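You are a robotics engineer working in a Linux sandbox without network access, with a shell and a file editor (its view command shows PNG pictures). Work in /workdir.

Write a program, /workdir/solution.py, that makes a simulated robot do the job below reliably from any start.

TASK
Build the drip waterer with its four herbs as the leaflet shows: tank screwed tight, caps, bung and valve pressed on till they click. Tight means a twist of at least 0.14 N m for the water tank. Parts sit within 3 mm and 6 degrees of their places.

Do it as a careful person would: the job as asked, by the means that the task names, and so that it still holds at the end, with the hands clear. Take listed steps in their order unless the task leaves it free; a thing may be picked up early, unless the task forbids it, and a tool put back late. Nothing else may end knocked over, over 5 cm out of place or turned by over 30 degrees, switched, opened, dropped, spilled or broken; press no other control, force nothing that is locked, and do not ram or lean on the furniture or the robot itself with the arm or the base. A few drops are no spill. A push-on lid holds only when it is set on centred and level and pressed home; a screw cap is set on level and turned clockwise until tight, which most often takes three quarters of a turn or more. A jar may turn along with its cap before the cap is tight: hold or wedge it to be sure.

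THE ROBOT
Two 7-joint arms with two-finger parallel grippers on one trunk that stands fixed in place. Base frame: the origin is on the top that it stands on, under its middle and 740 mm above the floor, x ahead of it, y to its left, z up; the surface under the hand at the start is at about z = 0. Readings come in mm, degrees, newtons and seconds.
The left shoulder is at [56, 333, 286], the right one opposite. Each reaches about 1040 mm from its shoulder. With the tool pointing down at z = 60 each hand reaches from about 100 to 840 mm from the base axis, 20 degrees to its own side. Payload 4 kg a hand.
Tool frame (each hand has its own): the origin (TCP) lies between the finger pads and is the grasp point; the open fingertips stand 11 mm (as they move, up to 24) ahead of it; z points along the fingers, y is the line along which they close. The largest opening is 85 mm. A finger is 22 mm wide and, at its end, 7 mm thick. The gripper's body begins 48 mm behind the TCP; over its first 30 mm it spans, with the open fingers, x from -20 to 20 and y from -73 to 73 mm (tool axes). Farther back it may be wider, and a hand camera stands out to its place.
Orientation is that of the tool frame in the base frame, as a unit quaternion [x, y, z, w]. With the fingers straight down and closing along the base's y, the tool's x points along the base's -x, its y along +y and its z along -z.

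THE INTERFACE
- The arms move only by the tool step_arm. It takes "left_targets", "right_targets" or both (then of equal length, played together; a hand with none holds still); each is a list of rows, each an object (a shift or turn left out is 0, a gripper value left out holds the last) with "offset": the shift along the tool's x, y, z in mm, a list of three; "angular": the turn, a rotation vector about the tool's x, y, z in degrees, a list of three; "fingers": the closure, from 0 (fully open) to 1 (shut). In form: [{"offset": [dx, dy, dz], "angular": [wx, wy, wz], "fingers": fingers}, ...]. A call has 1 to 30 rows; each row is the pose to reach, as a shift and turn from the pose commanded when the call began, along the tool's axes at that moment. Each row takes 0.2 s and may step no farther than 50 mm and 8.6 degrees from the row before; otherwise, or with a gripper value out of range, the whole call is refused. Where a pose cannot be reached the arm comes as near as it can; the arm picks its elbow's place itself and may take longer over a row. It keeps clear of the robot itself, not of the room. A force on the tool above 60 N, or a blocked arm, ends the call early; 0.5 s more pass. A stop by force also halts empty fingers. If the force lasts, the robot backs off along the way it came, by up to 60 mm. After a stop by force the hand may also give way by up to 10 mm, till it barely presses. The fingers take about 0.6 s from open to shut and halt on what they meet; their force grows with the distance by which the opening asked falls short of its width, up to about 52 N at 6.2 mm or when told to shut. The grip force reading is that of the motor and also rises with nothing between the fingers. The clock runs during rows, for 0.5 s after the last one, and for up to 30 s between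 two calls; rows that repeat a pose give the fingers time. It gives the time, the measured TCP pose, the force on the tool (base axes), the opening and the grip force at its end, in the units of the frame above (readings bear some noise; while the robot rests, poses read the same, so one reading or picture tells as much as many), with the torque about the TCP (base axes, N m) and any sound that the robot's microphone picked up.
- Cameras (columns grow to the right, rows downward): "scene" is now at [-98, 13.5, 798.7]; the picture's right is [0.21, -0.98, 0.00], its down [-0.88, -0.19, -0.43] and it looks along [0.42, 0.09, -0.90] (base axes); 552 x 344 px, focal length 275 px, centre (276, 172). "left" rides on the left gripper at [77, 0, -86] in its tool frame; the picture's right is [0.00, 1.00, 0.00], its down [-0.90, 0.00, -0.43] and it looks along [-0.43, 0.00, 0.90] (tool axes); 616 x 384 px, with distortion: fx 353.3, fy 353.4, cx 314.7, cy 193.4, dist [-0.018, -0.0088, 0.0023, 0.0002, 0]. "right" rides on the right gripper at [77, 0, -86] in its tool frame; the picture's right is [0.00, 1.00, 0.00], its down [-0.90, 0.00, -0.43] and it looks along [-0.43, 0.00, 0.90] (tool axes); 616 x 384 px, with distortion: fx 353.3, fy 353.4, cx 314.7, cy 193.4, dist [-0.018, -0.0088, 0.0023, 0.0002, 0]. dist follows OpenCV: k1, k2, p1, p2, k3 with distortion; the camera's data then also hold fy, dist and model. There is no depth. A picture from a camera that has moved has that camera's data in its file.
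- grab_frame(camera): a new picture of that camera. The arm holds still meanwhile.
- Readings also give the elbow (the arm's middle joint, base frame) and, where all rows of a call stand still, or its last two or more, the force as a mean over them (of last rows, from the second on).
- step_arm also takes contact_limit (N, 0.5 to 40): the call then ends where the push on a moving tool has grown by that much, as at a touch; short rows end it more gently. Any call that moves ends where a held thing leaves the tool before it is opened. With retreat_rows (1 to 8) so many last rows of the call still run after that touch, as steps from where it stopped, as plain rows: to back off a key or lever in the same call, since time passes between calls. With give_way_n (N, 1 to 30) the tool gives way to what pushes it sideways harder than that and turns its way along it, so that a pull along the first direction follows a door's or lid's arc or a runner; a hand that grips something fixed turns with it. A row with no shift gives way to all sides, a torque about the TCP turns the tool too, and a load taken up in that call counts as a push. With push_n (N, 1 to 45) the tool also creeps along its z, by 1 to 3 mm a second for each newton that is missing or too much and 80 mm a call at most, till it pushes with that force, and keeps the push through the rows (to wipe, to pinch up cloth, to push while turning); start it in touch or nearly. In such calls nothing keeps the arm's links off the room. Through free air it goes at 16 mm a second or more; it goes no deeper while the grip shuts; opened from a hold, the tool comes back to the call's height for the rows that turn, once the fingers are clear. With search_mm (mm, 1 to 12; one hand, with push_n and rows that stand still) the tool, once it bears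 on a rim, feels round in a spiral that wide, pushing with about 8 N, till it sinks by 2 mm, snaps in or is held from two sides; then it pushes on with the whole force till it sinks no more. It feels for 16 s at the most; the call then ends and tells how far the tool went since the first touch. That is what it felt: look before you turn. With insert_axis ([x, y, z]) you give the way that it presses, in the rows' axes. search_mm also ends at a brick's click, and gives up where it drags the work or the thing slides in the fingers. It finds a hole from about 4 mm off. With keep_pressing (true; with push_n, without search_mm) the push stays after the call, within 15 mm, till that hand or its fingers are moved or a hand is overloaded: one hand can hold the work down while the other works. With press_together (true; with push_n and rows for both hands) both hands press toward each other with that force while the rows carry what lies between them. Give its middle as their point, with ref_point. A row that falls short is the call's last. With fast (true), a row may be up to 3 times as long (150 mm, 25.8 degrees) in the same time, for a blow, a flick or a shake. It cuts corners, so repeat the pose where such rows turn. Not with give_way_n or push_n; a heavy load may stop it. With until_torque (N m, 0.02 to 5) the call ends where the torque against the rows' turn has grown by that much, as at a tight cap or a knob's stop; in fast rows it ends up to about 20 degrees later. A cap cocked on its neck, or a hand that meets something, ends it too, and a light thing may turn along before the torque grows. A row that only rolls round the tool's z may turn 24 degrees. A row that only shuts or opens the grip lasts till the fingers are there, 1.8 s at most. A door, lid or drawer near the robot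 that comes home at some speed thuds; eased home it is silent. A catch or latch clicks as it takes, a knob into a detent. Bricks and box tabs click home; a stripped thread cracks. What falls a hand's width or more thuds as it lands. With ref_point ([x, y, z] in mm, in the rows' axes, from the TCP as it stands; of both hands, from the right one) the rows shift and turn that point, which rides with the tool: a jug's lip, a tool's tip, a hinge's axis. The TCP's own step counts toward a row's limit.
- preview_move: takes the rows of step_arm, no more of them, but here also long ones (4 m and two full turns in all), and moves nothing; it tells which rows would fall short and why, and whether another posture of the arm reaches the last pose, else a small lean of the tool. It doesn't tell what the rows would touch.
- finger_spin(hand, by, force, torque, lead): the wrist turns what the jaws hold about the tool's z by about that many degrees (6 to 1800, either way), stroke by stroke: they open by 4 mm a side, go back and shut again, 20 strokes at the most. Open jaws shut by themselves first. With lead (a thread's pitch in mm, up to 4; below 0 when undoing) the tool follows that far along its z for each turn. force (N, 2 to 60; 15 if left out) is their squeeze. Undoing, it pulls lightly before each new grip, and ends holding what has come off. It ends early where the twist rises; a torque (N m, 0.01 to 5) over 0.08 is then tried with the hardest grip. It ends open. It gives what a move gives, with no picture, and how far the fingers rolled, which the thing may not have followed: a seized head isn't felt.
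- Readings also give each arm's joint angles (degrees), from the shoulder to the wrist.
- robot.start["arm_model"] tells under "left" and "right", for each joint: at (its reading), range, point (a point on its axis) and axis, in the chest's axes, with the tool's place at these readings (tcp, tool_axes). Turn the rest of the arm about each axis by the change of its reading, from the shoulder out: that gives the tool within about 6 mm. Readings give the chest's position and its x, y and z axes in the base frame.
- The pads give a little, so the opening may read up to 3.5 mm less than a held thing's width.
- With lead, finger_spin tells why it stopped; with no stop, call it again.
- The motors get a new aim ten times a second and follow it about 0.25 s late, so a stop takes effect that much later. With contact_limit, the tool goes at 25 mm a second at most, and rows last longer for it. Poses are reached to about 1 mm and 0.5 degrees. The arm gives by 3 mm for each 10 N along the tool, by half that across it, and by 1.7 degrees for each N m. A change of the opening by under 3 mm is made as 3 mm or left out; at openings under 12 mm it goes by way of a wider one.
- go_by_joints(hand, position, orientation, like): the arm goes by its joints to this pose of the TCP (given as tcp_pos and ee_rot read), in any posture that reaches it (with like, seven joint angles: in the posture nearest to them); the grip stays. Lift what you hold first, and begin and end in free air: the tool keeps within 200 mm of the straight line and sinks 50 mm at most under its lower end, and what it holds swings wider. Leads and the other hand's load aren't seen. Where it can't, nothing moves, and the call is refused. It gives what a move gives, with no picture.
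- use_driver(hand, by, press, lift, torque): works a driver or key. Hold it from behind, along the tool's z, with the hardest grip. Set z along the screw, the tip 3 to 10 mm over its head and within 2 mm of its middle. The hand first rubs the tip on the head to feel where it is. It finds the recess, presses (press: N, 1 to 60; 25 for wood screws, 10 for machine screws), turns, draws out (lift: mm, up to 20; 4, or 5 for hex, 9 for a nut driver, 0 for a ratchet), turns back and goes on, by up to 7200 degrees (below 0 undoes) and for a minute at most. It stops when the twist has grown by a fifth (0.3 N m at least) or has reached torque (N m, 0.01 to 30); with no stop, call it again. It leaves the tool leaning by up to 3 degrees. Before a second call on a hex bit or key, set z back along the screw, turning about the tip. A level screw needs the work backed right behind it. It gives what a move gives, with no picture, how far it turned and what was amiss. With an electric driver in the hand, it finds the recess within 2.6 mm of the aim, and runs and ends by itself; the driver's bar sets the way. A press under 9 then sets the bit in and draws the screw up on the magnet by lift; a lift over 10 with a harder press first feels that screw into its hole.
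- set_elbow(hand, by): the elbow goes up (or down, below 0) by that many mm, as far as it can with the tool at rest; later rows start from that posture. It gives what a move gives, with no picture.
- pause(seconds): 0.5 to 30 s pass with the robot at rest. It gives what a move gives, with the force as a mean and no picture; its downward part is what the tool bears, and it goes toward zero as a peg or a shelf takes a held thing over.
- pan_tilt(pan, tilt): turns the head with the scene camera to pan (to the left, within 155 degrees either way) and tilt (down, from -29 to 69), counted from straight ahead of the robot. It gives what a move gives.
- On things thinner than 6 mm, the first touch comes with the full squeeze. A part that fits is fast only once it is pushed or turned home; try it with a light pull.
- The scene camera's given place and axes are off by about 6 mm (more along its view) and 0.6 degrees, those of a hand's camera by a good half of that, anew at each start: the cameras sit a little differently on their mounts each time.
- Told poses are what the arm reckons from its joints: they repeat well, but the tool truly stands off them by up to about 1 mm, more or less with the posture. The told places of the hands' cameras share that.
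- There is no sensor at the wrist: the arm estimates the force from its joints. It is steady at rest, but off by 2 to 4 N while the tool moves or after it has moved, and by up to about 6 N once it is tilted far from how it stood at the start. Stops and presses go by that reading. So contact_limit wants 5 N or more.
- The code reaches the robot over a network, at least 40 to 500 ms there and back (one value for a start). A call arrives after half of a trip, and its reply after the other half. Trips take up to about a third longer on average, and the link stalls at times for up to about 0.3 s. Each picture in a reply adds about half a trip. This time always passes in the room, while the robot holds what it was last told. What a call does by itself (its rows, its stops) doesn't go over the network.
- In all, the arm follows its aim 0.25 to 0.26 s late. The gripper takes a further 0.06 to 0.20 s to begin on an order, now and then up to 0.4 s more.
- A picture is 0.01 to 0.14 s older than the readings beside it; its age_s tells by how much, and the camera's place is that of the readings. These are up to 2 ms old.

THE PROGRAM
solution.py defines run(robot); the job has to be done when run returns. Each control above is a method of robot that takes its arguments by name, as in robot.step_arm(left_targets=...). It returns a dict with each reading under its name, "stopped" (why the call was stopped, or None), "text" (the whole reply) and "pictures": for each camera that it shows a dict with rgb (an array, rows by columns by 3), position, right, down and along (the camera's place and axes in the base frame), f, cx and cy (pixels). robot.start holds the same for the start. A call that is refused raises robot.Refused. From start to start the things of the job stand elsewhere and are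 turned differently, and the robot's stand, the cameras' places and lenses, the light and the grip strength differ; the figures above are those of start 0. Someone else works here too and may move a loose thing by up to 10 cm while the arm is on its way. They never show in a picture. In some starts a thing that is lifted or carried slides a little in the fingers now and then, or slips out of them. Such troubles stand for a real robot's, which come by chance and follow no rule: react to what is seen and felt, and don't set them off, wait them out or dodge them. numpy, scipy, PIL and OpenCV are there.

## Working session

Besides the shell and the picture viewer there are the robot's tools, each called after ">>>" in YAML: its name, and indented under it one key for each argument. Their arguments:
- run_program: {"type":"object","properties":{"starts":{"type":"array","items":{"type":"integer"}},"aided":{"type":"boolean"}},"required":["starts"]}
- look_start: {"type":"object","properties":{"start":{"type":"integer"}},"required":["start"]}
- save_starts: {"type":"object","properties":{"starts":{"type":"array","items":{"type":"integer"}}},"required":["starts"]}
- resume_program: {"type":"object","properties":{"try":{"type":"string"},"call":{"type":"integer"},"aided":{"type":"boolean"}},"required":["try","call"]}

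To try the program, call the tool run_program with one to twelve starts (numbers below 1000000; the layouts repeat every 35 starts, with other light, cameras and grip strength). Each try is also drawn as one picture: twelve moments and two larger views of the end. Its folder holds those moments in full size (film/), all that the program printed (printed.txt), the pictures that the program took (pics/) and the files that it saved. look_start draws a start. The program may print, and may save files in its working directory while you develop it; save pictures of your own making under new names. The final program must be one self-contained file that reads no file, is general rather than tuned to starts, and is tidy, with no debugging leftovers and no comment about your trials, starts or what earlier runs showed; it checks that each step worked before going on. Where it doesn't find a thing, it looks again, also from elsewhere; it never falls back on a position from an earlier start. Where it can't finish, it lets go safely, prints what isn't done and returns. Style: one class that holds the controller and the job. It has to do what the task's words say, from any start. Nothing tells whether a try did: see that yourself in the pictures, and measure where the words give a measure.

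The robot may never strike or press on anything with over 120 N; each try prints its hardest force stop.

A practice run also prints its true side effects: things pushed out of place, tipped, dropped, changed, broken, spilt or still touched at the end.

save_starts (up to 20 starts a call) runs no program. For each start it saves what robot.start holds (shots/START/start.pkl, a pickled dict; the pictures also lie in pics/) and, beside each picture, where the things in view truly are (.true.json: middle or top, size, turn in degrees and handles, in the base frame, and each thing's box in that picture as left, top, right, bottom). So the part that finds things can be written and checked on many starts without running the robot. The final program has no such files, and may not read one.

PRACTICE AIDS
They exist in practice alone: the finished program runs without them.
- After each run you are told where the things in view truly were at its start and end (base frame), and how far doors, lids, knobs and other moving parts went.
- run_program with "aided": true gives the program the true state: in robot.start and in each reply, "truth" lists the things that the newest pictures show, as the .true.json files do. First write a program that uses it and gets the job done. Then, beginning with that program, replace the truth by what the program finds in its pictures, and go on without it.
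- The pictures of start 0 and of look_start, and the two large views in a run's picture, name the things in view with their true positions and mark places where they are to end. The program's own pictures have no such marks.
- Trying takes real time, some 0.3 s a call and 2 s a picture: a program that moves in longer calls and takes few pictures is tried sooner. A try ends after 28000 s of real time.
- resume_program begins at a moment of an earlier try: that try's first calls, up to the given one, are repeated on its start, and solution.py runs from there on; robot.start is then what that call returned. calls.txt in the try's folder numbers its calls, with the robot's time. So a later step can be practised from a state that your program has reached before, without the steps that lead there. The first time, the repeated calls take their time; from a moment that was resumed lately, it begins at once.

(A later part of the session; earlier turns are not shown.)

```bash
cd /workdir; ls; ls runs | tail -20; wc -l src/*.py; cat src/a_geom.py src/b_kit.py
```

```text
__pycache__
aided.py
build.py
dev.py
dims.py
exp1.py
exp2.py
exp3.py
exp4.py
kin.py
lib0.py
m_base.py
main.py
mock.py
mont.py
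pg.py
pics
rec.py
runs
shots
solution.py
src
start0
sv.py
t1.py
t10.py
t11.py
t12.py
t2.py
t3.py
t4.py
t5.py
t6.py
t7.py
t8.py
t9.py
t_room.py
tmp
tr.py
vt.py
012_start0
012_start19
012_start29
012_start3
012_start32
012_start8
013_start2
014_start0
014_start19
014_start2
015_start1
015_start5
016_start11
016_start16
016_start17
016_start31
016_start4
016_start6
016_start7
016_start9
  179 src/a_geom.py
  134 src/b_kit.py
  271 src/c_see.py
  319 src/d_arm.py
   99 src/e_look.py
  121 src/f_find.py
  108 src/g_handle.py
 1231 total
"""Builds the drip waterer in the order of its leaflet.

The head camera finds the bench; the hand cameras find every part by its colour and
measure it by fitting its outline.  Each part is then picked, measured again in the
fingers, set into its seat and checked.  Units: mm, degrees, newtons; poses are 4 x 4.
"""
import itertools
from types import SimpleNamespace as Record

import cv2
import numpy as np
from scipy.sparse.csgraph import dijkstra
from scipy.spatial.distance import cdist
from scipy.spatial.transform import Rotation

HANDS = ("right", "left")
UP = np.array([0.0, 0.0, 1.0])


# ---------------------------------------------------------------------------- geometry

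def shift(x=0.0, y=0.0, z=0.0):
    pose = np.eye(4)
    pose[:3, 3] = x, y, z
    return pose


def twist(step):
    """The pose of a shift followed by a rotation vector."""
    pose = shift(*step[:3])
    pose[:3, :3] = cv2.Rodrigues(np.radians(step[3:6]))[0]
    return pose


def turn(x=0.0, y=0.0, z=0.0):
    return twist([0.0, 0.0, 0.0, x, y, z])


def untwist(pose):
    return np.r_[pose[:3, 3], Rotation.from_matrix(pose[:3, :3]).as_rotvec(degrees=True)]


def inverse(pose):
    return np.linalg.inv(pose)


def apply(pose, points):
    return points @ np.swapaxes(pose[..., :3, :3], -1, -2) + pose[..., None, :3, 3]


def unit(vectors):
    return vectors / (np.linalg.norm(vectors, axis=-1, keepdims=True) + 1e-9)


def angle(a, b):
    return np.degrees(np.arccos(np.clip((unit(a) * unit(b)).sum(-1), -1, 1)))


def pointing(yaw, tilt):
    """A tool that points down; a positive tilt brings its camera to the low side."""
    return turn(z=yaw) @ turn(y=180.0 - tilt)


def grid(*axes):
    return np.stack(np.meshgrid(*axes, indexing="ij"), -1).reshape(-1, len(axes))


def join(records):
    """One record of arrays from several; None if there are none."""
    records = [vars(record) for record in records if record]
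    return Record(**{key: np.concatenate([r[key] for r in records]) for key in records[0]}) if records else None


def circle(radius, z, sides):
    """A polygon whose sides touch the circle; with four sides, a square."""
    angles = (np.arange(sides) + 0.5) * 2 * np.pi / sides
    corner = radius / np.cos(np.pi / sides)
    return np.c_[corner * np.cos(angles), corner * np.sin(angles), np.full(sides, z)]


def box(low, high, colour=None, at=np.eye(4)):
    low, high = np.array(low, float), np.array(high, float)
    return Record(colour=colour, points=apply(at, grid(*zip(low, high))), rounding=0.0,
                  frame=at @ shift(*(low + high) / 2), half=np.abs(high - low) / 2)


def lathe(profile, colour=None, at=np.eye(4), sides=32):
    """A convex turned piece from its (height, radius) profile."""
    heights, radii = np.array(profile, float).T
    points = np.vstack([circle(radius, z, sides) for z, radius in profile])
    return Record(colour=colour, points=apply(at, points), rounding=radii.max(),
                  frame=at @ shift(z=(heights[0] + heights[-1]) / 2),
                  half=np.array([radii.max(), radii.max(), np.ptp(heights) / 2]))


def rim(radius, z, colour, at=np.eye(4), sides=24, hole=False):
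    """An edge on a level face, which shows more of the colour than the hole or ground beside it."""
    points = apply(at, circle(radius, z, sides))[::-1 if hole else 1]
    return Record(colour=colour, start=points, end=np.roll(points, -1, 0), normal=at[:3, 2])


def gather(placed):
    """Packs (pose, piece) pairs into arrays for distance and sight tests."""
    return Record(into=inverse(np.array([pose @ piece.frame for pose, piece in placed])),
                  half=np.array([piece.half for _, piece in placed]),
                  rounding=np.array([piece.rounding for _, piece in placed]))


def gaps(centres, radii, solids):
    """For each set of balls (first axis) and each solid, the room between them."""
    into = solids.into[:, :3].astype(np.float32)
    flat = centres.reshape(-1, 3).astype(np.float32)
    core = (solids.half - solids.rounding[:, None] * [1, 1, 0]).astype(np.float32)
    x, y, z = (np.maximum(np.abs(flat @ into[:, k, :3].T + into[:, k, 3]) - core[:, k], 0) for k in range(3))
    side = np.maximum(np.sqrt(x * x + y * y) - solids.rounding.astype(np.float32), 0)
    apart = np.sqrt(side * side + z * z).reshape(len(centres), len(radii), len(into))
    return (apart - radii[:, None].astype(np.float32)).min(1)


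def hidden(eye, points, solids, pad=0.0):
    """Which points lie behind or inside a solid, seen from the eye."""
    start = apply(solids.into, eye[None])
    way = apply(solids.into, points) - start + 1e-9
    half = solids.half[:, None] + pad
    a, b = (-half - start) / way, (half - start) / way
    enter, leave = np.minimum(a, b).max(2), np.maximum(a, b).min(2)
    crossed = (enter < leave) & (enter < 1) & (enter > 0)
    along = -(start[..., :2] * way[..., :2]).sum(2) / (way[..., :2] ** 2).sum(2)
    nearest = start[..., :2] + np.clip(along, enter, np.minimum(leave, 1))[..., None] * way[..., :2]
    radius = np.where(solids.rounding > 0, solids.rounding + pad, np.inf)[:, None]
    return (crossed & (np.linalg.norm(nearest, axis=2) < radius)).any(0)


def balls(pieces, largest=60.0):
    """Balls that fill the pieces, as centres and radii."""
    centres, radii = [], []
    for piece in pieces:
        radius = min(piece.half.min(), largest)
        axes = [np.linspace(-room, room, int(np.ceil(room / radius - 0.1)) + 1) for room in piece.half - radius]
        inner = grid(*axes)
        if piece.rounding:
            out = np.linalg.norm(inner[:, :2], axis=1, keepdims=True) + 1e-9
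            inner[:, :2] *= np.minimum(1, (piece.rounding - radius) / out)
        centres.append(apply(piece.frame, inner))
        radii.append(np.full(len(inner), radius + 0.25 * max(radius - 4, 0) * (not piece.rounding)))
    return np.vstack(centres), np.concatenate(radii)


def zyz(rotations):
    """Both sets of Euler angles of the rotations."""
    first = np.stack([np.arctan2(rotations[:, 1, 2], rotations[:, 0, 2]),
                      np.arccos(np.clip(rotations[:, 2, 2], -1, 1)),
                      np.arctan2(rotations[:, 2, 1], -rotations[:, 2, 0])], 1)
    return first, first * [1, -1, 1] + [np.pi, 0, np.pi]


# ------------------------------------------------------------------------ the gripper

CAMERA = shift(77, 0, -86) @ turn(y=-25.5) @ turn(z=90)
PAD_HALF = 11.0
HOVER = 95.0


def fingertip(opening):
    """How far the fingertips stand ahead of the TCP."""
    return -32.85 + np.sqrt(57.15 ** 2 - (opening / 2 - 5.3) ** 2)


def fingers(opening):
    tip, inner = fingertip(opening), opening / 2
    return [box([-wide, side * (inner + near), tip - back], [wide, side * (inner + far), tip - front])
            for side in (1, -1)
            for wide, near, far, back, front in ((PAD_HALF, 0, 7, 38, 0), (8, 7, 14, 40, 6), (14, 2, 33, 54, 36))
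            ] + [box([-19, side * (inner - 5), -60], [19, side * min(inner + 42, 73), tip - 48]) for side in (1, -1)]


HAND_BODY = [box([-20, -73, -100], [20, 73, -50]), lathe([(-170, 42), (-80, 42)]),
             lathe([(-330, 50), (-150, 50)]), box([30, -17, -118], [100, 17, -80]),
             box([-58, -17, -121], [-26, 17, -81]), box([30, -47, -169], [74, 47, -137])]


# ---------------------------------------------------------------------------- the kit

CORNERS = [shift(58 * x, 58 * y) for x, y in ((1, 1), (1, -1), (-1, -1), (-1, 1))]
DRAIN = shift(x=-78)
UNDERSIDE = turn(x=180)
RACK_HOLES = [shift(-23.5, y) for y in (-72, -23.5, 25, 73.5)] + [shift(26.5, y) for y in (25, 73.5)]
POST_IN_RACK = shift(26.5, -47, 4)


def shape(pieces, rims=(), count=0, rests=(0,), square=False, band=None, width=0.0, squeeze=6.0, reach=-99.0):
    """A kind of thing, known by the colour of its first piece.  rests: the tilts at which it can lie;
    band and width: where it is held; reach: the lowest height on it that the fingers may cover in its seat."""
    points = np.vstack([piece.points for piece in pieces])
    return Record(pieces=pieces, rims=list(rims), count=count, rests=rests, square=square, band=band, width=width,
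                  squeeze=squeeze, reach=reach, points=points, size=np.linalg.norm(np.ptp(points, axis=0)) / 2)


SHAPES = {
    "base": shape(
        [box([-103, -103, 0], [103, 103, 16], "plate"), box([-18, -18, 16], [18, 18, 44], "plate"),
         lathe([(16, 11), (28.5, 11)], "plate", DRAIN)]
        + [lathe([(16, 26.5), (30.5, 26.5)], "plate", at) for at in CORNERS]
        + [box([97, -104, 10], [104, 104, 20.5], "plate", turn(z=a)) for a in (0, 90, 180, 270)],
        [rim(10.2, 44, "light", sides=4, hole=True), rim(17.85, 44, "light", sides=4),
         rim(5.9, 28.5, "light", DRAIN, 12, hole=True), rim(11.05, 28.5, "light", DRAIN, 12),
         rim(98.2, 20.5, "light", sides=4, hole=True)]
        + [rim(23.2, 30.5, "light", at, hole=True) for at in CORNERS]
        + [rim(26.5, 30.5, "light", at) for at in CORNERS], square=True),
    "cross": shape(
        [box([-18.8, -18.8, 0], [18.8, 18.8, 29.7], "green"), lathe([(30, 5.2), (42, 5.2)], "green")]
        + [lathe([(24, 6.3), (72, 6.3)], "green", turn(z=a) @ shift(z=19) @ turn(y=90)) for a in (45, 135, 225, 315)]
        + [lathe([(7.3, 11.5), (30.8, 11.5)], "green", at) for at in CORNERS]
        + [lathe([(30.8, 9), (35.7, 9)], "green", at) for at in CORNERS],
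        [rim(5.7, 35.7, "light", at, 12, hole=True) for at in CORNERS],
        count=1, square=True, band=(8, 30), width=38.4, squeeze=9, reach=14),
    "tank": shape(
        [lathe([(0, 29.5), (17.5, 29.5)], "green"), lathe([(17.5, 29), (100, 29)], "clear")],
        count=1, rests=(90, 0), band=(45, 100), width=59, squeeze=6, reach=40),
    "lid": shape(
        [lathe([(6, 29.5), (16, 29.5), (18, 11)], "green"), lathe([(0, 22.5), (6, 22.5)], "green"),
         lathe([(16, 10.7), (30, 10.7)], "green")],
        [rim(4.8, 30, "light", sides=12, hole=True)],
        count=1, band=(18, 30), width=21.4, squeeze=7, reach=19),
    "herb": shape(
        [lathe([(46, 21), (47, 21)], "soil"), lathe([(38.5, 25), (46, 25)], "clay"),
         lathe([(0, 18), (38.5, 22.5)], "clay"), lathe([(47, 14), (70, 14), (83, 5)], "soil")],
        [rim(21.5, 46, "clay", hole=True)],
        count=4, band=(38.5, 46), width=50, squeeze=4, reach=18),
    "strainer": shape(
        [lathe([(16, 29.5), (31, 29.5)], "white"), lathe([(0, 25), (2, 26.5), (16, 26.5)], "white")],
        [rim(23.5, 31, "light", hole=True)],
        count=1, band=(16, 31), width=59, squeeze=5, reach=17.5),
    "cap": shape(
        [lathe([(0, 12.5), (20, 12.5)], "red")], [rim(9.5, 0, "light", UNDERSIDE, hole=True)],
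        count=4, rests=(0, 90), band=(0, 20), width=25, squeeze=9, reach=0),
    "bung": shape(
        [lathe([(10, 11.7), (25, 11.7)], "yellow"), lathe([(0, 3.6), (2, 4.8), (10, 4.8)], "yellow")],
        count=1, rests=(0, 90, 180), band=(10, 25), width=24.2, squeeze=9, reach=11.5),
    "valve": shape(
        [lathe([(10, 8.8), (25, 8.8)], "blue"), lathe([(0, 3), (2, 4), (10, 4)], "blue")],
        count=1, rests=(90, 0, 180), band=(10, 25), width=18, squeeze=9, reach=8),
    "dripper": shape(
        [lathe([(42, 7.3), (52, 7.3)], "black"), lathe([(0, 1.5), (11, 4.9), (42, 4.9)], "black")],
        count=4, rests=(86,), band=(42, 52), width=14.6, squeeze=6, reach=28),
    "post": shape(
        [box([-10, -10, 0], [10, 10, 150], "metal")], [rim(10, 150, "clear", sides=4)],
        rests=(90,), square=True, band=(115, 150), width=20, squeeze=9, reach=90),
    "rack": shape(
        [lathe([(30, 5.5), (31, 5.5)], "hole", at, 12) for at in RACK_HOLES] + [box([-49, -97, 0], [49, 97, 30])],
        [rim(5.5, 30, "light", at, 12, hole=True) for at in RACK_HOLES]),
    "leaflet": shape(
        [box([-2, -213, 0], [2, 213, 90], "paper", turn(y=22)), box([-2, -213, 0], [14, 213, 318], at=turn(y=22)),
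         box([-14, -213, 0], [2, 213, 305], at=shift(x=192) @ turn(y=-14)), box([60, -213, 0], [150, 213, 150])]),
    "bench": shape(
        [box([-800, -20, -100], [20, 2500, -2]), box([10, -100, -100], [200, 2500, 1500]),
         box([-1500, -200, -100], [200, -10, 1500]), box([-560, 1025, 0], [-285, 2500, 85]),
         box([-560, 1095, 0], [-285, 2500, 170]), box([-285, 1105, 0], [0, 2500, 320])],
        [Record(colour="wood", start=line[:-1], end=line[1:], normal=UP)
         for line in (grid([0], range(0, 1100, 100), [0]), grid(range(-700, 100, 100), [0], [0]))]),
    "unseen": shape([box([-830, 0, 0], [0, 2500, 170]), box([-270, 330, 0], [0, 2500, 320])]),
}
RACK_ON_BENCH, LEAFLET_ON_BENCH = shift(-298, 329), shift(-222, 612)
BAY = np.array([[-790, 10], [-10, 1090]])
MAST = [lathe([(0, 54), (100, 54)]), box([-125, -36, 95], [68, 36, 135]),
        lathe([(0, 26), (660, 26)], at=shift(-20, 0, 100) @ turn(y=-7))]
HEAD_ROOM = [box([-170, -60, 130], [40, 60, 620]), box([-260, -130, 620], [30, 130, 1100])]


def step(kind, parent, seat, depth, fixing=None, drop=0.0):
    """A step of the leaflet.  seat: the part's place on its parent; depth: how far it goes in;
    drop: how much of that it slides by itself, as the fingers can't follow."""
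    return Record(kind=kind, parent=parent, seat=seat, depth=depth, fixing=fixing, drop=drop)


STEPS = ([step("bung", "base", DRAIN @ shift(z=18.5), 10, "press")]
         + [step("herb", "base", at @ shift(z=16), 14.5) for at in CORNERS]
         + [step("post", "base", shift(z=16), 28), step("cross", "post", shift(z=132), 18)]
         + [step("dripper", "cross", at @ shift(z=-6.3), 42, drop=12) for at in CORNERS]
         + [step("cap", "cross", at @ shift(z=30.8), 15, "press") for at in CORNERS]
         + [step("tank", "cross", shift(z=30), 12, "screw"), step("strainer", "tank", shift(z=84), 16),
            step("lid", "strainer", shift(z=25), 6), step("valve", "lid", shift(z=20), 10, "press")])


def hold(kind, lean, floors):
    """The tool's pose on a part at which the pads cover most of its band, and that share.

    floors: (normal, level) pairs, in the part's frame, that the fingers have to stay above.
    """
    form = SHAPES[kind]
    tip = fingertip(form.width)
    places = grid(np.arange(-24.0, 25), np.arange(form.band[0] - 25, form.band[1] + 25))
    tools = np.tile(pointing(0, lean), (len(places), 1, 1))
    tools[:, [0, 2], 3] = places
    into = inverse(tools)
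    band = apply(into, grid([0], [0], np.linspace(*form.band, 15)))
    share = ((np.abs(band[..., 0]) < PAD_HALF - 0.5) & (np.abs(band[..., 2] - tip + 18) < 17.5)).mean(1)
    share *= apply(into, form.points[::4])[..., 2].min(1) > -42
    for normal, level in floors:
        share *= (apply(tools, grid([-PAD_HALF, PAD_HALF], [0], [tip])) @ normal).min(1) >= level
    best = np.argmax(share - 0.004 * np.linalg.norm(band.mean(1) - [0, 0, tip - 14], axis=1))
    return tools[best], share[best]


def spun(kind, pose, lean):
    """The poses, the same but for a turn about the part's axis, from which it can be held with this lean."""
    poses = pose @ np.array([turn(z=spin) for spin in range(0, 360, 90 if SHAPES[kind].square else 15)])
    tools = poses @ pointing(0, lean)
    return poses[(np.abs(tools[:, 2, 1]) < 0.13) & (tools[:, 2, 2] < -0.3)]


def above_bench(pose):
    return pose[2, :3], 2.0 - pose[2, 3]
```

```bash
cd /workdir; cat src/c_see.py
```

```text
# ---------------------------------------------------------------------------- pictures

CHANNELS = {"light": (0.33, 0.34, 0.33), "black": (-0.5, -0.4, -0.1), "white": (0, 0, 1), "clear": (-1, 0, 1),
            "red": (1, -1, 0), "clay": (1.5, -1.5, 0), "yellow": (0, 1, -1), "blue": (-1, 0, 1),
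            "green": (-1, 1, 0), "metal": (1.5, 0, -1.5), "wood": (1.5, -1.5, 0)}


def project(view, points, camera=None):
    """Pixels of the points; those behind or far beside the camera land outside the picture."""
    local = apply(inverse(view.camera if camera is None else camera), points)
    x, y = np.clip(local[:, :2] / np.maximum(local[:, 2:], 5.0), -2, 2).T
    k1, k2, p1, p2 = view.distortion[:4]
    r2 = x * x + y * y
    gain = 1 + k1 * r2 + k2 * r2 * r2
    return np.c_[x * gain + 2 * p1 * x * y + p2 * (r2 + 2 * x * x),
                 y * gain + 2 * p2 * x * y + p1 * (r2 + 2 * y * y)] * view.focal + view.centre


def ground(view, pixels, z):
    """Where the pixels' rays meet the level z."""
    flat = (np.array(pixels, float).reshape(-1, 1, 2) - view.centre) / view.focal
    flat = cv2.undistortPoints(flat, np.eye(3), view.distortion)[:, 0]
    rays = np.c_[flat, np.ones(len(flat))] @ view.camera[:3, :3].T
    eye = view.camera[:3, 3]
    return eye + rays * (z - eye[2]) / np.minimum(rays[:, 2:], -0.05)


def framed(view, pixels, border=4):
    return np.all((pixels > border) & (pixels < np.array(view.rgb.shape[1::-1]) - 1 - border), axis=1)


def sample(image, pixels):
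    pixels = pixels.astype(np.float32)
    return cv2.remap(image, pixels[..., 0], pixels[..., 1], cv2.INTER_LINEAR, borderMode=cv2.BORDER_REPLICATE)


def outline(view, kind, pose, solids):
    """Points (in its own frame) on a thing's visible edges, their outward directions and colour channels."""
    form, eye = SHAPES[kind], view.camera[:3, 3]
    hulls, edges = [], []
    for piece in form.pieces:
        pixels = project(view, apply(pose, piece.points))
        order = cv2.convexHull(pixels.astype(np.float32), returnPoints=False)[::-1, 0]
        hulls.append(pixels[order])
        if piece.colour in CHANNELS:
            edges.append((piece.points[order], piece.points[np.roll(order, -1)], piece.colour, len(hulls) - 1))
    for edge in form.rims:
        if angle(pose[:3, :3] @ edge.normal, eye - apply(pose, edge.start)[0]) < 68:
            edges.append((edge.start, edge.end, edge.colour, -1))
    if not edges:
        return np.zeros((3, 0, 3))
    start, end = (np.vstack([edge[k] for edge in edges]) for k in (0, 1))
    channels = np.vstack([np.tile(CHANNELS[edge[2]], (len(edge[0]), 1)) for edge in edges])
    owner = np.concatenate([np.full(len(edge[0]), edge[3]) for edge in edges])
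    lengths = np.linalg.norm(project(view, apply(pose, end)) - project(view, apply(pose, start)), axis=1)
    counts = np.clip(np.diff(np.r_[0, np.cumsum(lengths / 3).round()]), 0, 24).astype(int)
    index = np.repeat(np.arange(len(counts)), counts)
    share = (np.concatenate([np.arange(n) for n in counts]) + 0.5) / counts[index]
    points = start[index] + share[:, None] * (end - start)[index]
    placed = apply(pose, points)
    pixels = project(view, placed)
    along = unit(project(view, apply(pose, points + 0.01 * (end - start)[index])) - pixels)
    keep = framed(view, pixels) & ~hidden(eye, placed, solids, pad=1.5)
    for number, hull in enumerate(hulls):
        sides = unit(np.roll(hull, -1, 0) - hull)
        depth = (pixels[:, None] - hull)[..., 0] * sides[:, 1] - (pixels[:, None] - hull)[..., 1] * sides[:, 0]
        keep &= (depth.min(1) < -1.5) | np.isin(owner[index], (number, -1))
    on_rim = keep & (owner[index] < 0)
    keep[on_rim] = ~hidden(eye, placed[on_rim] + unit(eye - placed[on_rim]), gather([(pose, p) for p in form.pieces]))
    return points[keep], np.c_[-along[:, 1], along[:, 0]][keep], channels[index][keep]


def edge_offsets(view, pixels, outward, channels, reach):
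    """How far out along each direction the picture's edge lies, and how clear it is."""
    steps = np.arange(-np.ceil(reach) - 1, np.ceil(reach) + 1.1, 0.5)
    values = (sample(view.logs, pixels[:, None] + steps[:, None] * outward[:, None]) * channels[:, None]).sum(2)
    drop = values[:, :-4] - values[:, 4:]
    best = np.argmax(np.minimum(drop, 0.3 * drop + 0.2) * np.exp(-0.5 * (steps[2:-2] / reach) ** 2), axis=1)
    offsets, across = steps[2:-2][best], np.linspace(-2, 2, 9)
    for _ in range(2):
        colours = sample(view.rgb, pixels[:, None] + (offsets[:, None] + across)[..., None] * outward[:, None])
        change = colours[:, :1] - colours[:, -1:]
        inside = ((colours - colours[:, -1:]) * change).sum(2) / ((change ** 2).sum(2) + 1e-6)
        offsets = offsets + np.clip(0.5 * np.clip(inside, 0, 1).sum(1) - 2.25, -0.8, 0.8)
    return offsets, np.clip(drop[np.arange(len(best)), best] / 0.1 - 0.5, 0, 1)


def align(sights, kind, pose, spread, frame=None, reach=3.0, mount_spread=np.zeros(6)):
    """Fits a thing's pose, and if asked the camera's mount, to the edges in (view, solids) pairs.

    spread: how far the pose may be off, along and about the axes of frame (by default level
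    axes at the thing's middle); reach: how many mm to look for the edges.  The result's
    support is the share of the visible outline that the pictures confirm.
    """
    if frame is None:
        frame = shift(*middle(kind, pose))
    spread, state = np.r_[spread, mount_spread].astype(float), np.zeros(12)
    free = np.flatnonzero(spread)
    local = inverse(frame) @ pose

    def pixels_at(values, view, points):
        return project(view, apply(frame @ twist(values[:6]) @ local, points), view.camera @ twist(values[6:]))

    first = sights[0][0]
    reach = max(2.5, reach * first.focal[0] / np.linalg.norm(frame[:3, 3] - first.camera[:3, 3]))
    for span in np.r_[np.geomspace(reach, 2, 2 + int(np.log2(reach))), 1.5]:
        errors, slopes, clear = [np.zeros(0)], [np.zeros((0, len(free)))], [np.zeros(0)]
        for view, solids in sights:
            moved = Record(**{**vars(view), "camera": view.camera @ twist(state[6:])})
            points, outward, channels = outline(moved, kind, frame @ twist(state[:6]) @ local, solids)
            if len(points):
                pixels = pixels_at(state, view, points)
                offsets, weights = edge_offsets(view, pixels, outward, channels, span)
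                moves = [pixels_at(state + 0.01 * np.eye(12)[k], view, points) - pixels for k in free]
                slopes.append((np.array(moves) * outward).sum(2).T / 0.01)
                errors.append(offsets)
                clear.append(weights)
        errors, slopes, clear = np.concatenate(errors), np.vstack(slopes), np.concatenate(clear)
        left = errors
        for scale in np.array([4, 2, 1, 1]) * max(0.6, span / 5):
            weights = clear / (1 + (left / scale) ** 2) * min(1, 50 * len(sights) / (len(errors) + 1)) / 0.4 ** 2
            normal = slopes.T @ (slopes * weights[:, None]) + np.diag(spread[free] ** -2)
            step = np.linalg.solve(normal, slopes.T @ (errors * weights) - state[free] / spread[free] ** 2)
            left = errors - slopes @ step
        state[free] += step
    return Record(pose=frame @ twist(state[:6]) @ local, mount=twist(state[6:]), change=state[:6], count=len(left),
                  support=((np.abs(left) < 1.2) & (clear > 0.4)).sum() / max(len(left), 12))


def middle(kind, pose):
    return apply(pose, SHAPES[kind].points.max(0)[None] * UP / 2)[0]


def resting(kind, tilt, heading, x, y, level=0.0):
    """The pose of a thing that lies with its middle over (x, y)."""
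    pose = turn(z=heading) @ turn(y=tilt)
    pose[:3, 3] = (np.array([x, y, 0.0]) - middle(kind, pose)) * [1, 1, 0]
    return shift(z=level - apply(pose, SHAPES[kind].points)[:, 2].min()) @ pose


def open_pixels(view, solids, bench=None):
    """Which pixels look at the bench top with no solid between; with the bench's pose, at this kit's bay."""
    rows, columns = view.rgb.shape[:2]
    spots = ground(view, grid(range(2, rows, 4), range(2, columns, 4))[:, ::-1], 2.0)
    free = ~hidden(view.camera[:3, 3], spots, solids, pad=2.0)
    if bench is not None:
        spots = apply(inverse(bench), spots)[:, :2]
        free &= np.all((spots > BAY[0] - 10) & (spots < BAY[1] + 10), 1)
    return cv2.resize(cv2.erode(np.uint8(free).reshape(rows // 4, -1), np.ones((3, 3))), (columns, rows)) > 0


def from_above(view, image, xs, ys, z):
    """An image laid on the level z; what the picture doesn't show is 0."""
    pixels = project(view, grid(xs, ys, [z]))
    return sample(image, pixels.reshape(len(xs), len(ys), 2)) * framed(view, pixels, 1).reshape(len(xs), len(ys))


def evidence(view, valid):
    """For each colour, how much every pixel speaks for it (1) or against it (-1); 0 where it isn't valid."""
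    warmth, tint = np.moveaxis(view.logs @ np.float32([[0.55, 0.83], [0.28, -1.38], [-0.83, 0.55]]), 2, 0)
    light = view.logs[..., 1]
    wood = valid & (warmth > 0.27) & (np.abs(tint) < 0.14)
    if wood.sum() > 2000:
        tint = tint - np.median(tint[wood])
    wood = (wood & (np.abs(tint) < 0.08)).astype(np.float32)

    def nearby(values, usual):
        for size, weight in ((161, 0.002), (35, 0.03)):
            usual = (cv2.blur(values * wood, (size, size)) + weight * usual) / (cv2.blur(wood, (size, size)) + weight)
        return usual

    shade, pale = nearby(light, np.median(light)) - light, 1 - warmth / nearby(warmth, 0.5)
    plain = (0.17 - np.abs(tint)) / 0.05
    maps = {"red": [(tint - 0.42) / 0.15], "clay": [(tint - 0.1) / 0.06, (0.55 - tint) / 0.1],
            "yellow": [(-tint - 0.2) / 0.1, (warmth - 0.6) / 0.15], "blue": [(-warmth - 0.17) / 0.12],
            "green": [(-tint - 0.16) / 0.08, (0.6 - warmth) / 0.1, (warmth + 0.55) / 0.1],
            "black": [(shade + 0.6 * pale - 0.55) / 0.2, (shade - 0.1) / 0.15, plain + 1],
            "plate": [(pale - 0.55) / 0.15, plain], "white": [(pale - 0.4) / 0.15, plain, (0.75 - shade) / 0.2],
            "clear": [(pale - 0.3) / 0.25, plain], "paper": [(pale - 0.5) / 0.15], "hole": [(shade - 0.45) / 0.25]}
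    maps = {colour: np.clip(np.min(parts, axis=0), -1, 1) * valid for colour, parts in maps.items()}
    clutter = np.max([maps[colour] for colour in maps if colour != "hole"] + [np.float32(0.3) * ~valid], axis=0)
    return {**maps, "soil": np.maximum(maps["black"], maps["green"]), "clutter": clutter, "valid": np.float32(valid)}


def stencils(view, kind, pose, origin, scale, size):
    """The thing's picture, as one mask for each of its colours."""
    pieces = [piece for piece in SHAPES[kind].pieces if piece.colour]
    colours = list({piece.colour: 0 for piece in pieces})
    labels = np.zeros((size, size), np.uint8)
    for piece in sorted(pieces, key=lambda piece: -np.linalg.norm((pose @ piece.frame - view.camera)[:3, 3])):
        pixels = (project(view, apply(pose, piece.points)) - origin) * scale
        hull = cv2.convexHull((16 * (pixels - 0.5 * unit(pixels - pixels.mean(0)))).astype(np.int32))
        cv2.fillConvexPoly(labels, hull, colours.index(piece.colour) + 1, shift=4)
    return {colour: (labels == number + 1).astype(np.float32) for number, colour in enumerate(colours)}


def match(view, maps, kind, poses, slack, size=64):
    """Slides a thing from the poses over the bench, by up to slack, to where its colours fit best."""
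    centre = middle(kind, poses[0])
    scale = size * apply(inverse(view.camera), centre[None])[0, 2] / (2.6 * SHAPES[kind].size * view.focal[0])
    margin = int(size * slack / (2.6 * SHAPES[kind].size)) + 1
    pixel = project(view, centre[None])[0]
    origin = pixel - size / 2 / scale
    warp = np.c_[scale * np.eye(2), margin - scale * origin]
    colours = {piece.colour for piece in SHAPES[kind].pieces if piece.colour} | {"valid", "clutter"}
    crops = {colour: cv2.warpAffine(maps[colour], warp, (size + 2 * margin,) * 2) for colour in colours}
    best = None
    for pose in poses:
        masks = stencils(view, kind, pose, origin, scale, size)
        whole = sum(masks.values())
        ring = cv2.dilate(whole, np.ones((11, 11))) - cv2.dilate(whole, np.ones((5, 5)))
        masks["clutter"] = -ring * whole.sum() / (ring.sum() + 1)
        scores = sum(cv2.matchTemplate(crops[colour], mask, cv2.TM_CCORR) for colour, mask in masks.items())
        row, column = np.unravel_index(np.argmax(scores), scores.shape)
        score = scores[row, column]
        if best is None or score > best.area * scale ** 2:
            move = ground(view, pixel + np.array([column - margin, row - margin]) / scale, centre[2])[0] - centre
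            shown = (crops["valid"][row:row + size, column:column + size] * whole).sum() / (whole.sum() + 1)
            best = Record(pose=shift(*move) @ pose, area=score / scale ** 2, quality=score / (whole.sum() + 1), shown=shown)
    return best


def recognise(view, maps, kind, x, y, slack, level=0.0):
    """The best of all the ways in which a thing can lie near (x, y)."""
    form, found = SHAPES[kind], []
    for tilt in form.rests:
        span = 360 if tilt % 180 else 90 if form.square else 1
        poses = [resting(kind, tilt, heading, x, y, level) for heading in range(0, span, 15)]
        pose = match(view, maps, kind, poses, slack).pose
        around = shift(*middle(kind, pose))
        poses = [around @ turn(z=by) @ inverse(around) @ pose for by in (range(-9, 10, 3) if span > 1 else [0])]
        found.append(match(view, maps, kind, poses, 0.2 * form.size))
    return max(found, key=lambda each: each.area * (1.04 if each is found[0] else 1))


def blobs(view, maps, kind):
    """Places on the bench where the picture has a patch of a thing's colour, of about its size."""
    form = SHAPES[kind]
    mask = cv2.morphologyEx((maps[form.pieces[0].colour] > 0).astype(np.uint8), cv2.MORPH_OPEN, np.ones((2, 2)))
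    _, _, stats, centres = cv2.connectedComponentsWithStats(mask)
    places = ground(view, centres, middle(kind, resting(kind, form.rests[0], 0, 0, 0))[2])
    areas = stats[:, 4] * (apply(inverse(view.camera), places)[:, 2] / view.focal[0] / form.size) ** 2
    return [places[k] for k in np.argsort(-areas) if k and 0.13 < areas[k] < 5]


def erase(view, maps, kind, pose):
    """Takes the pixels that a thing explains out of the evidence."""
    covered = np.zeros(view.rgb.shape[:2], np.uint8)
    for piece in SHAPES[kind].pieces:
        cv2.fillConvexPoly(covered, cv2.convexHull(project(view, apply(pose, piece.points)).astype(np.int32)), 1)
    covered = cv2.dilate(covered, np.ones((3, 3))) > 0
    for image in maps.values():
        image[covered] = 0


def same_turn(thing, pose):
    """Of the poses that look the same for a standing thing, the one nearest to its last."""
    if abs(pose[2, 2]) < 0.9 or thing.pose[2, 2] * pose[2, 2] < 0.9:
        return pose
    spin = untwist(inverse(pose) @ thing.pose)[5]
    return pose @ turn(z=90 * np.round(spin / 90) if SHAPES[thing.kind].square else spin)


def hollow(view, solids, at, radius):
    """How much darker a hole at this pose is than the face round it; 0 if it doesn't show."""
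    inner, outer = (apply(at, circle(size, 0, 12)) for size in (0.5 * radius, radius + 2.2))
    if hidden(view.camera[:3, 3], outer, solids).any() or not framed(view, project(view, outer)).all():
        return 0.0
    return np.subtract(*(np.median(sample(view.logs[..., 1], project(view, ring)[None])) for ring in (outer, inner)))
```

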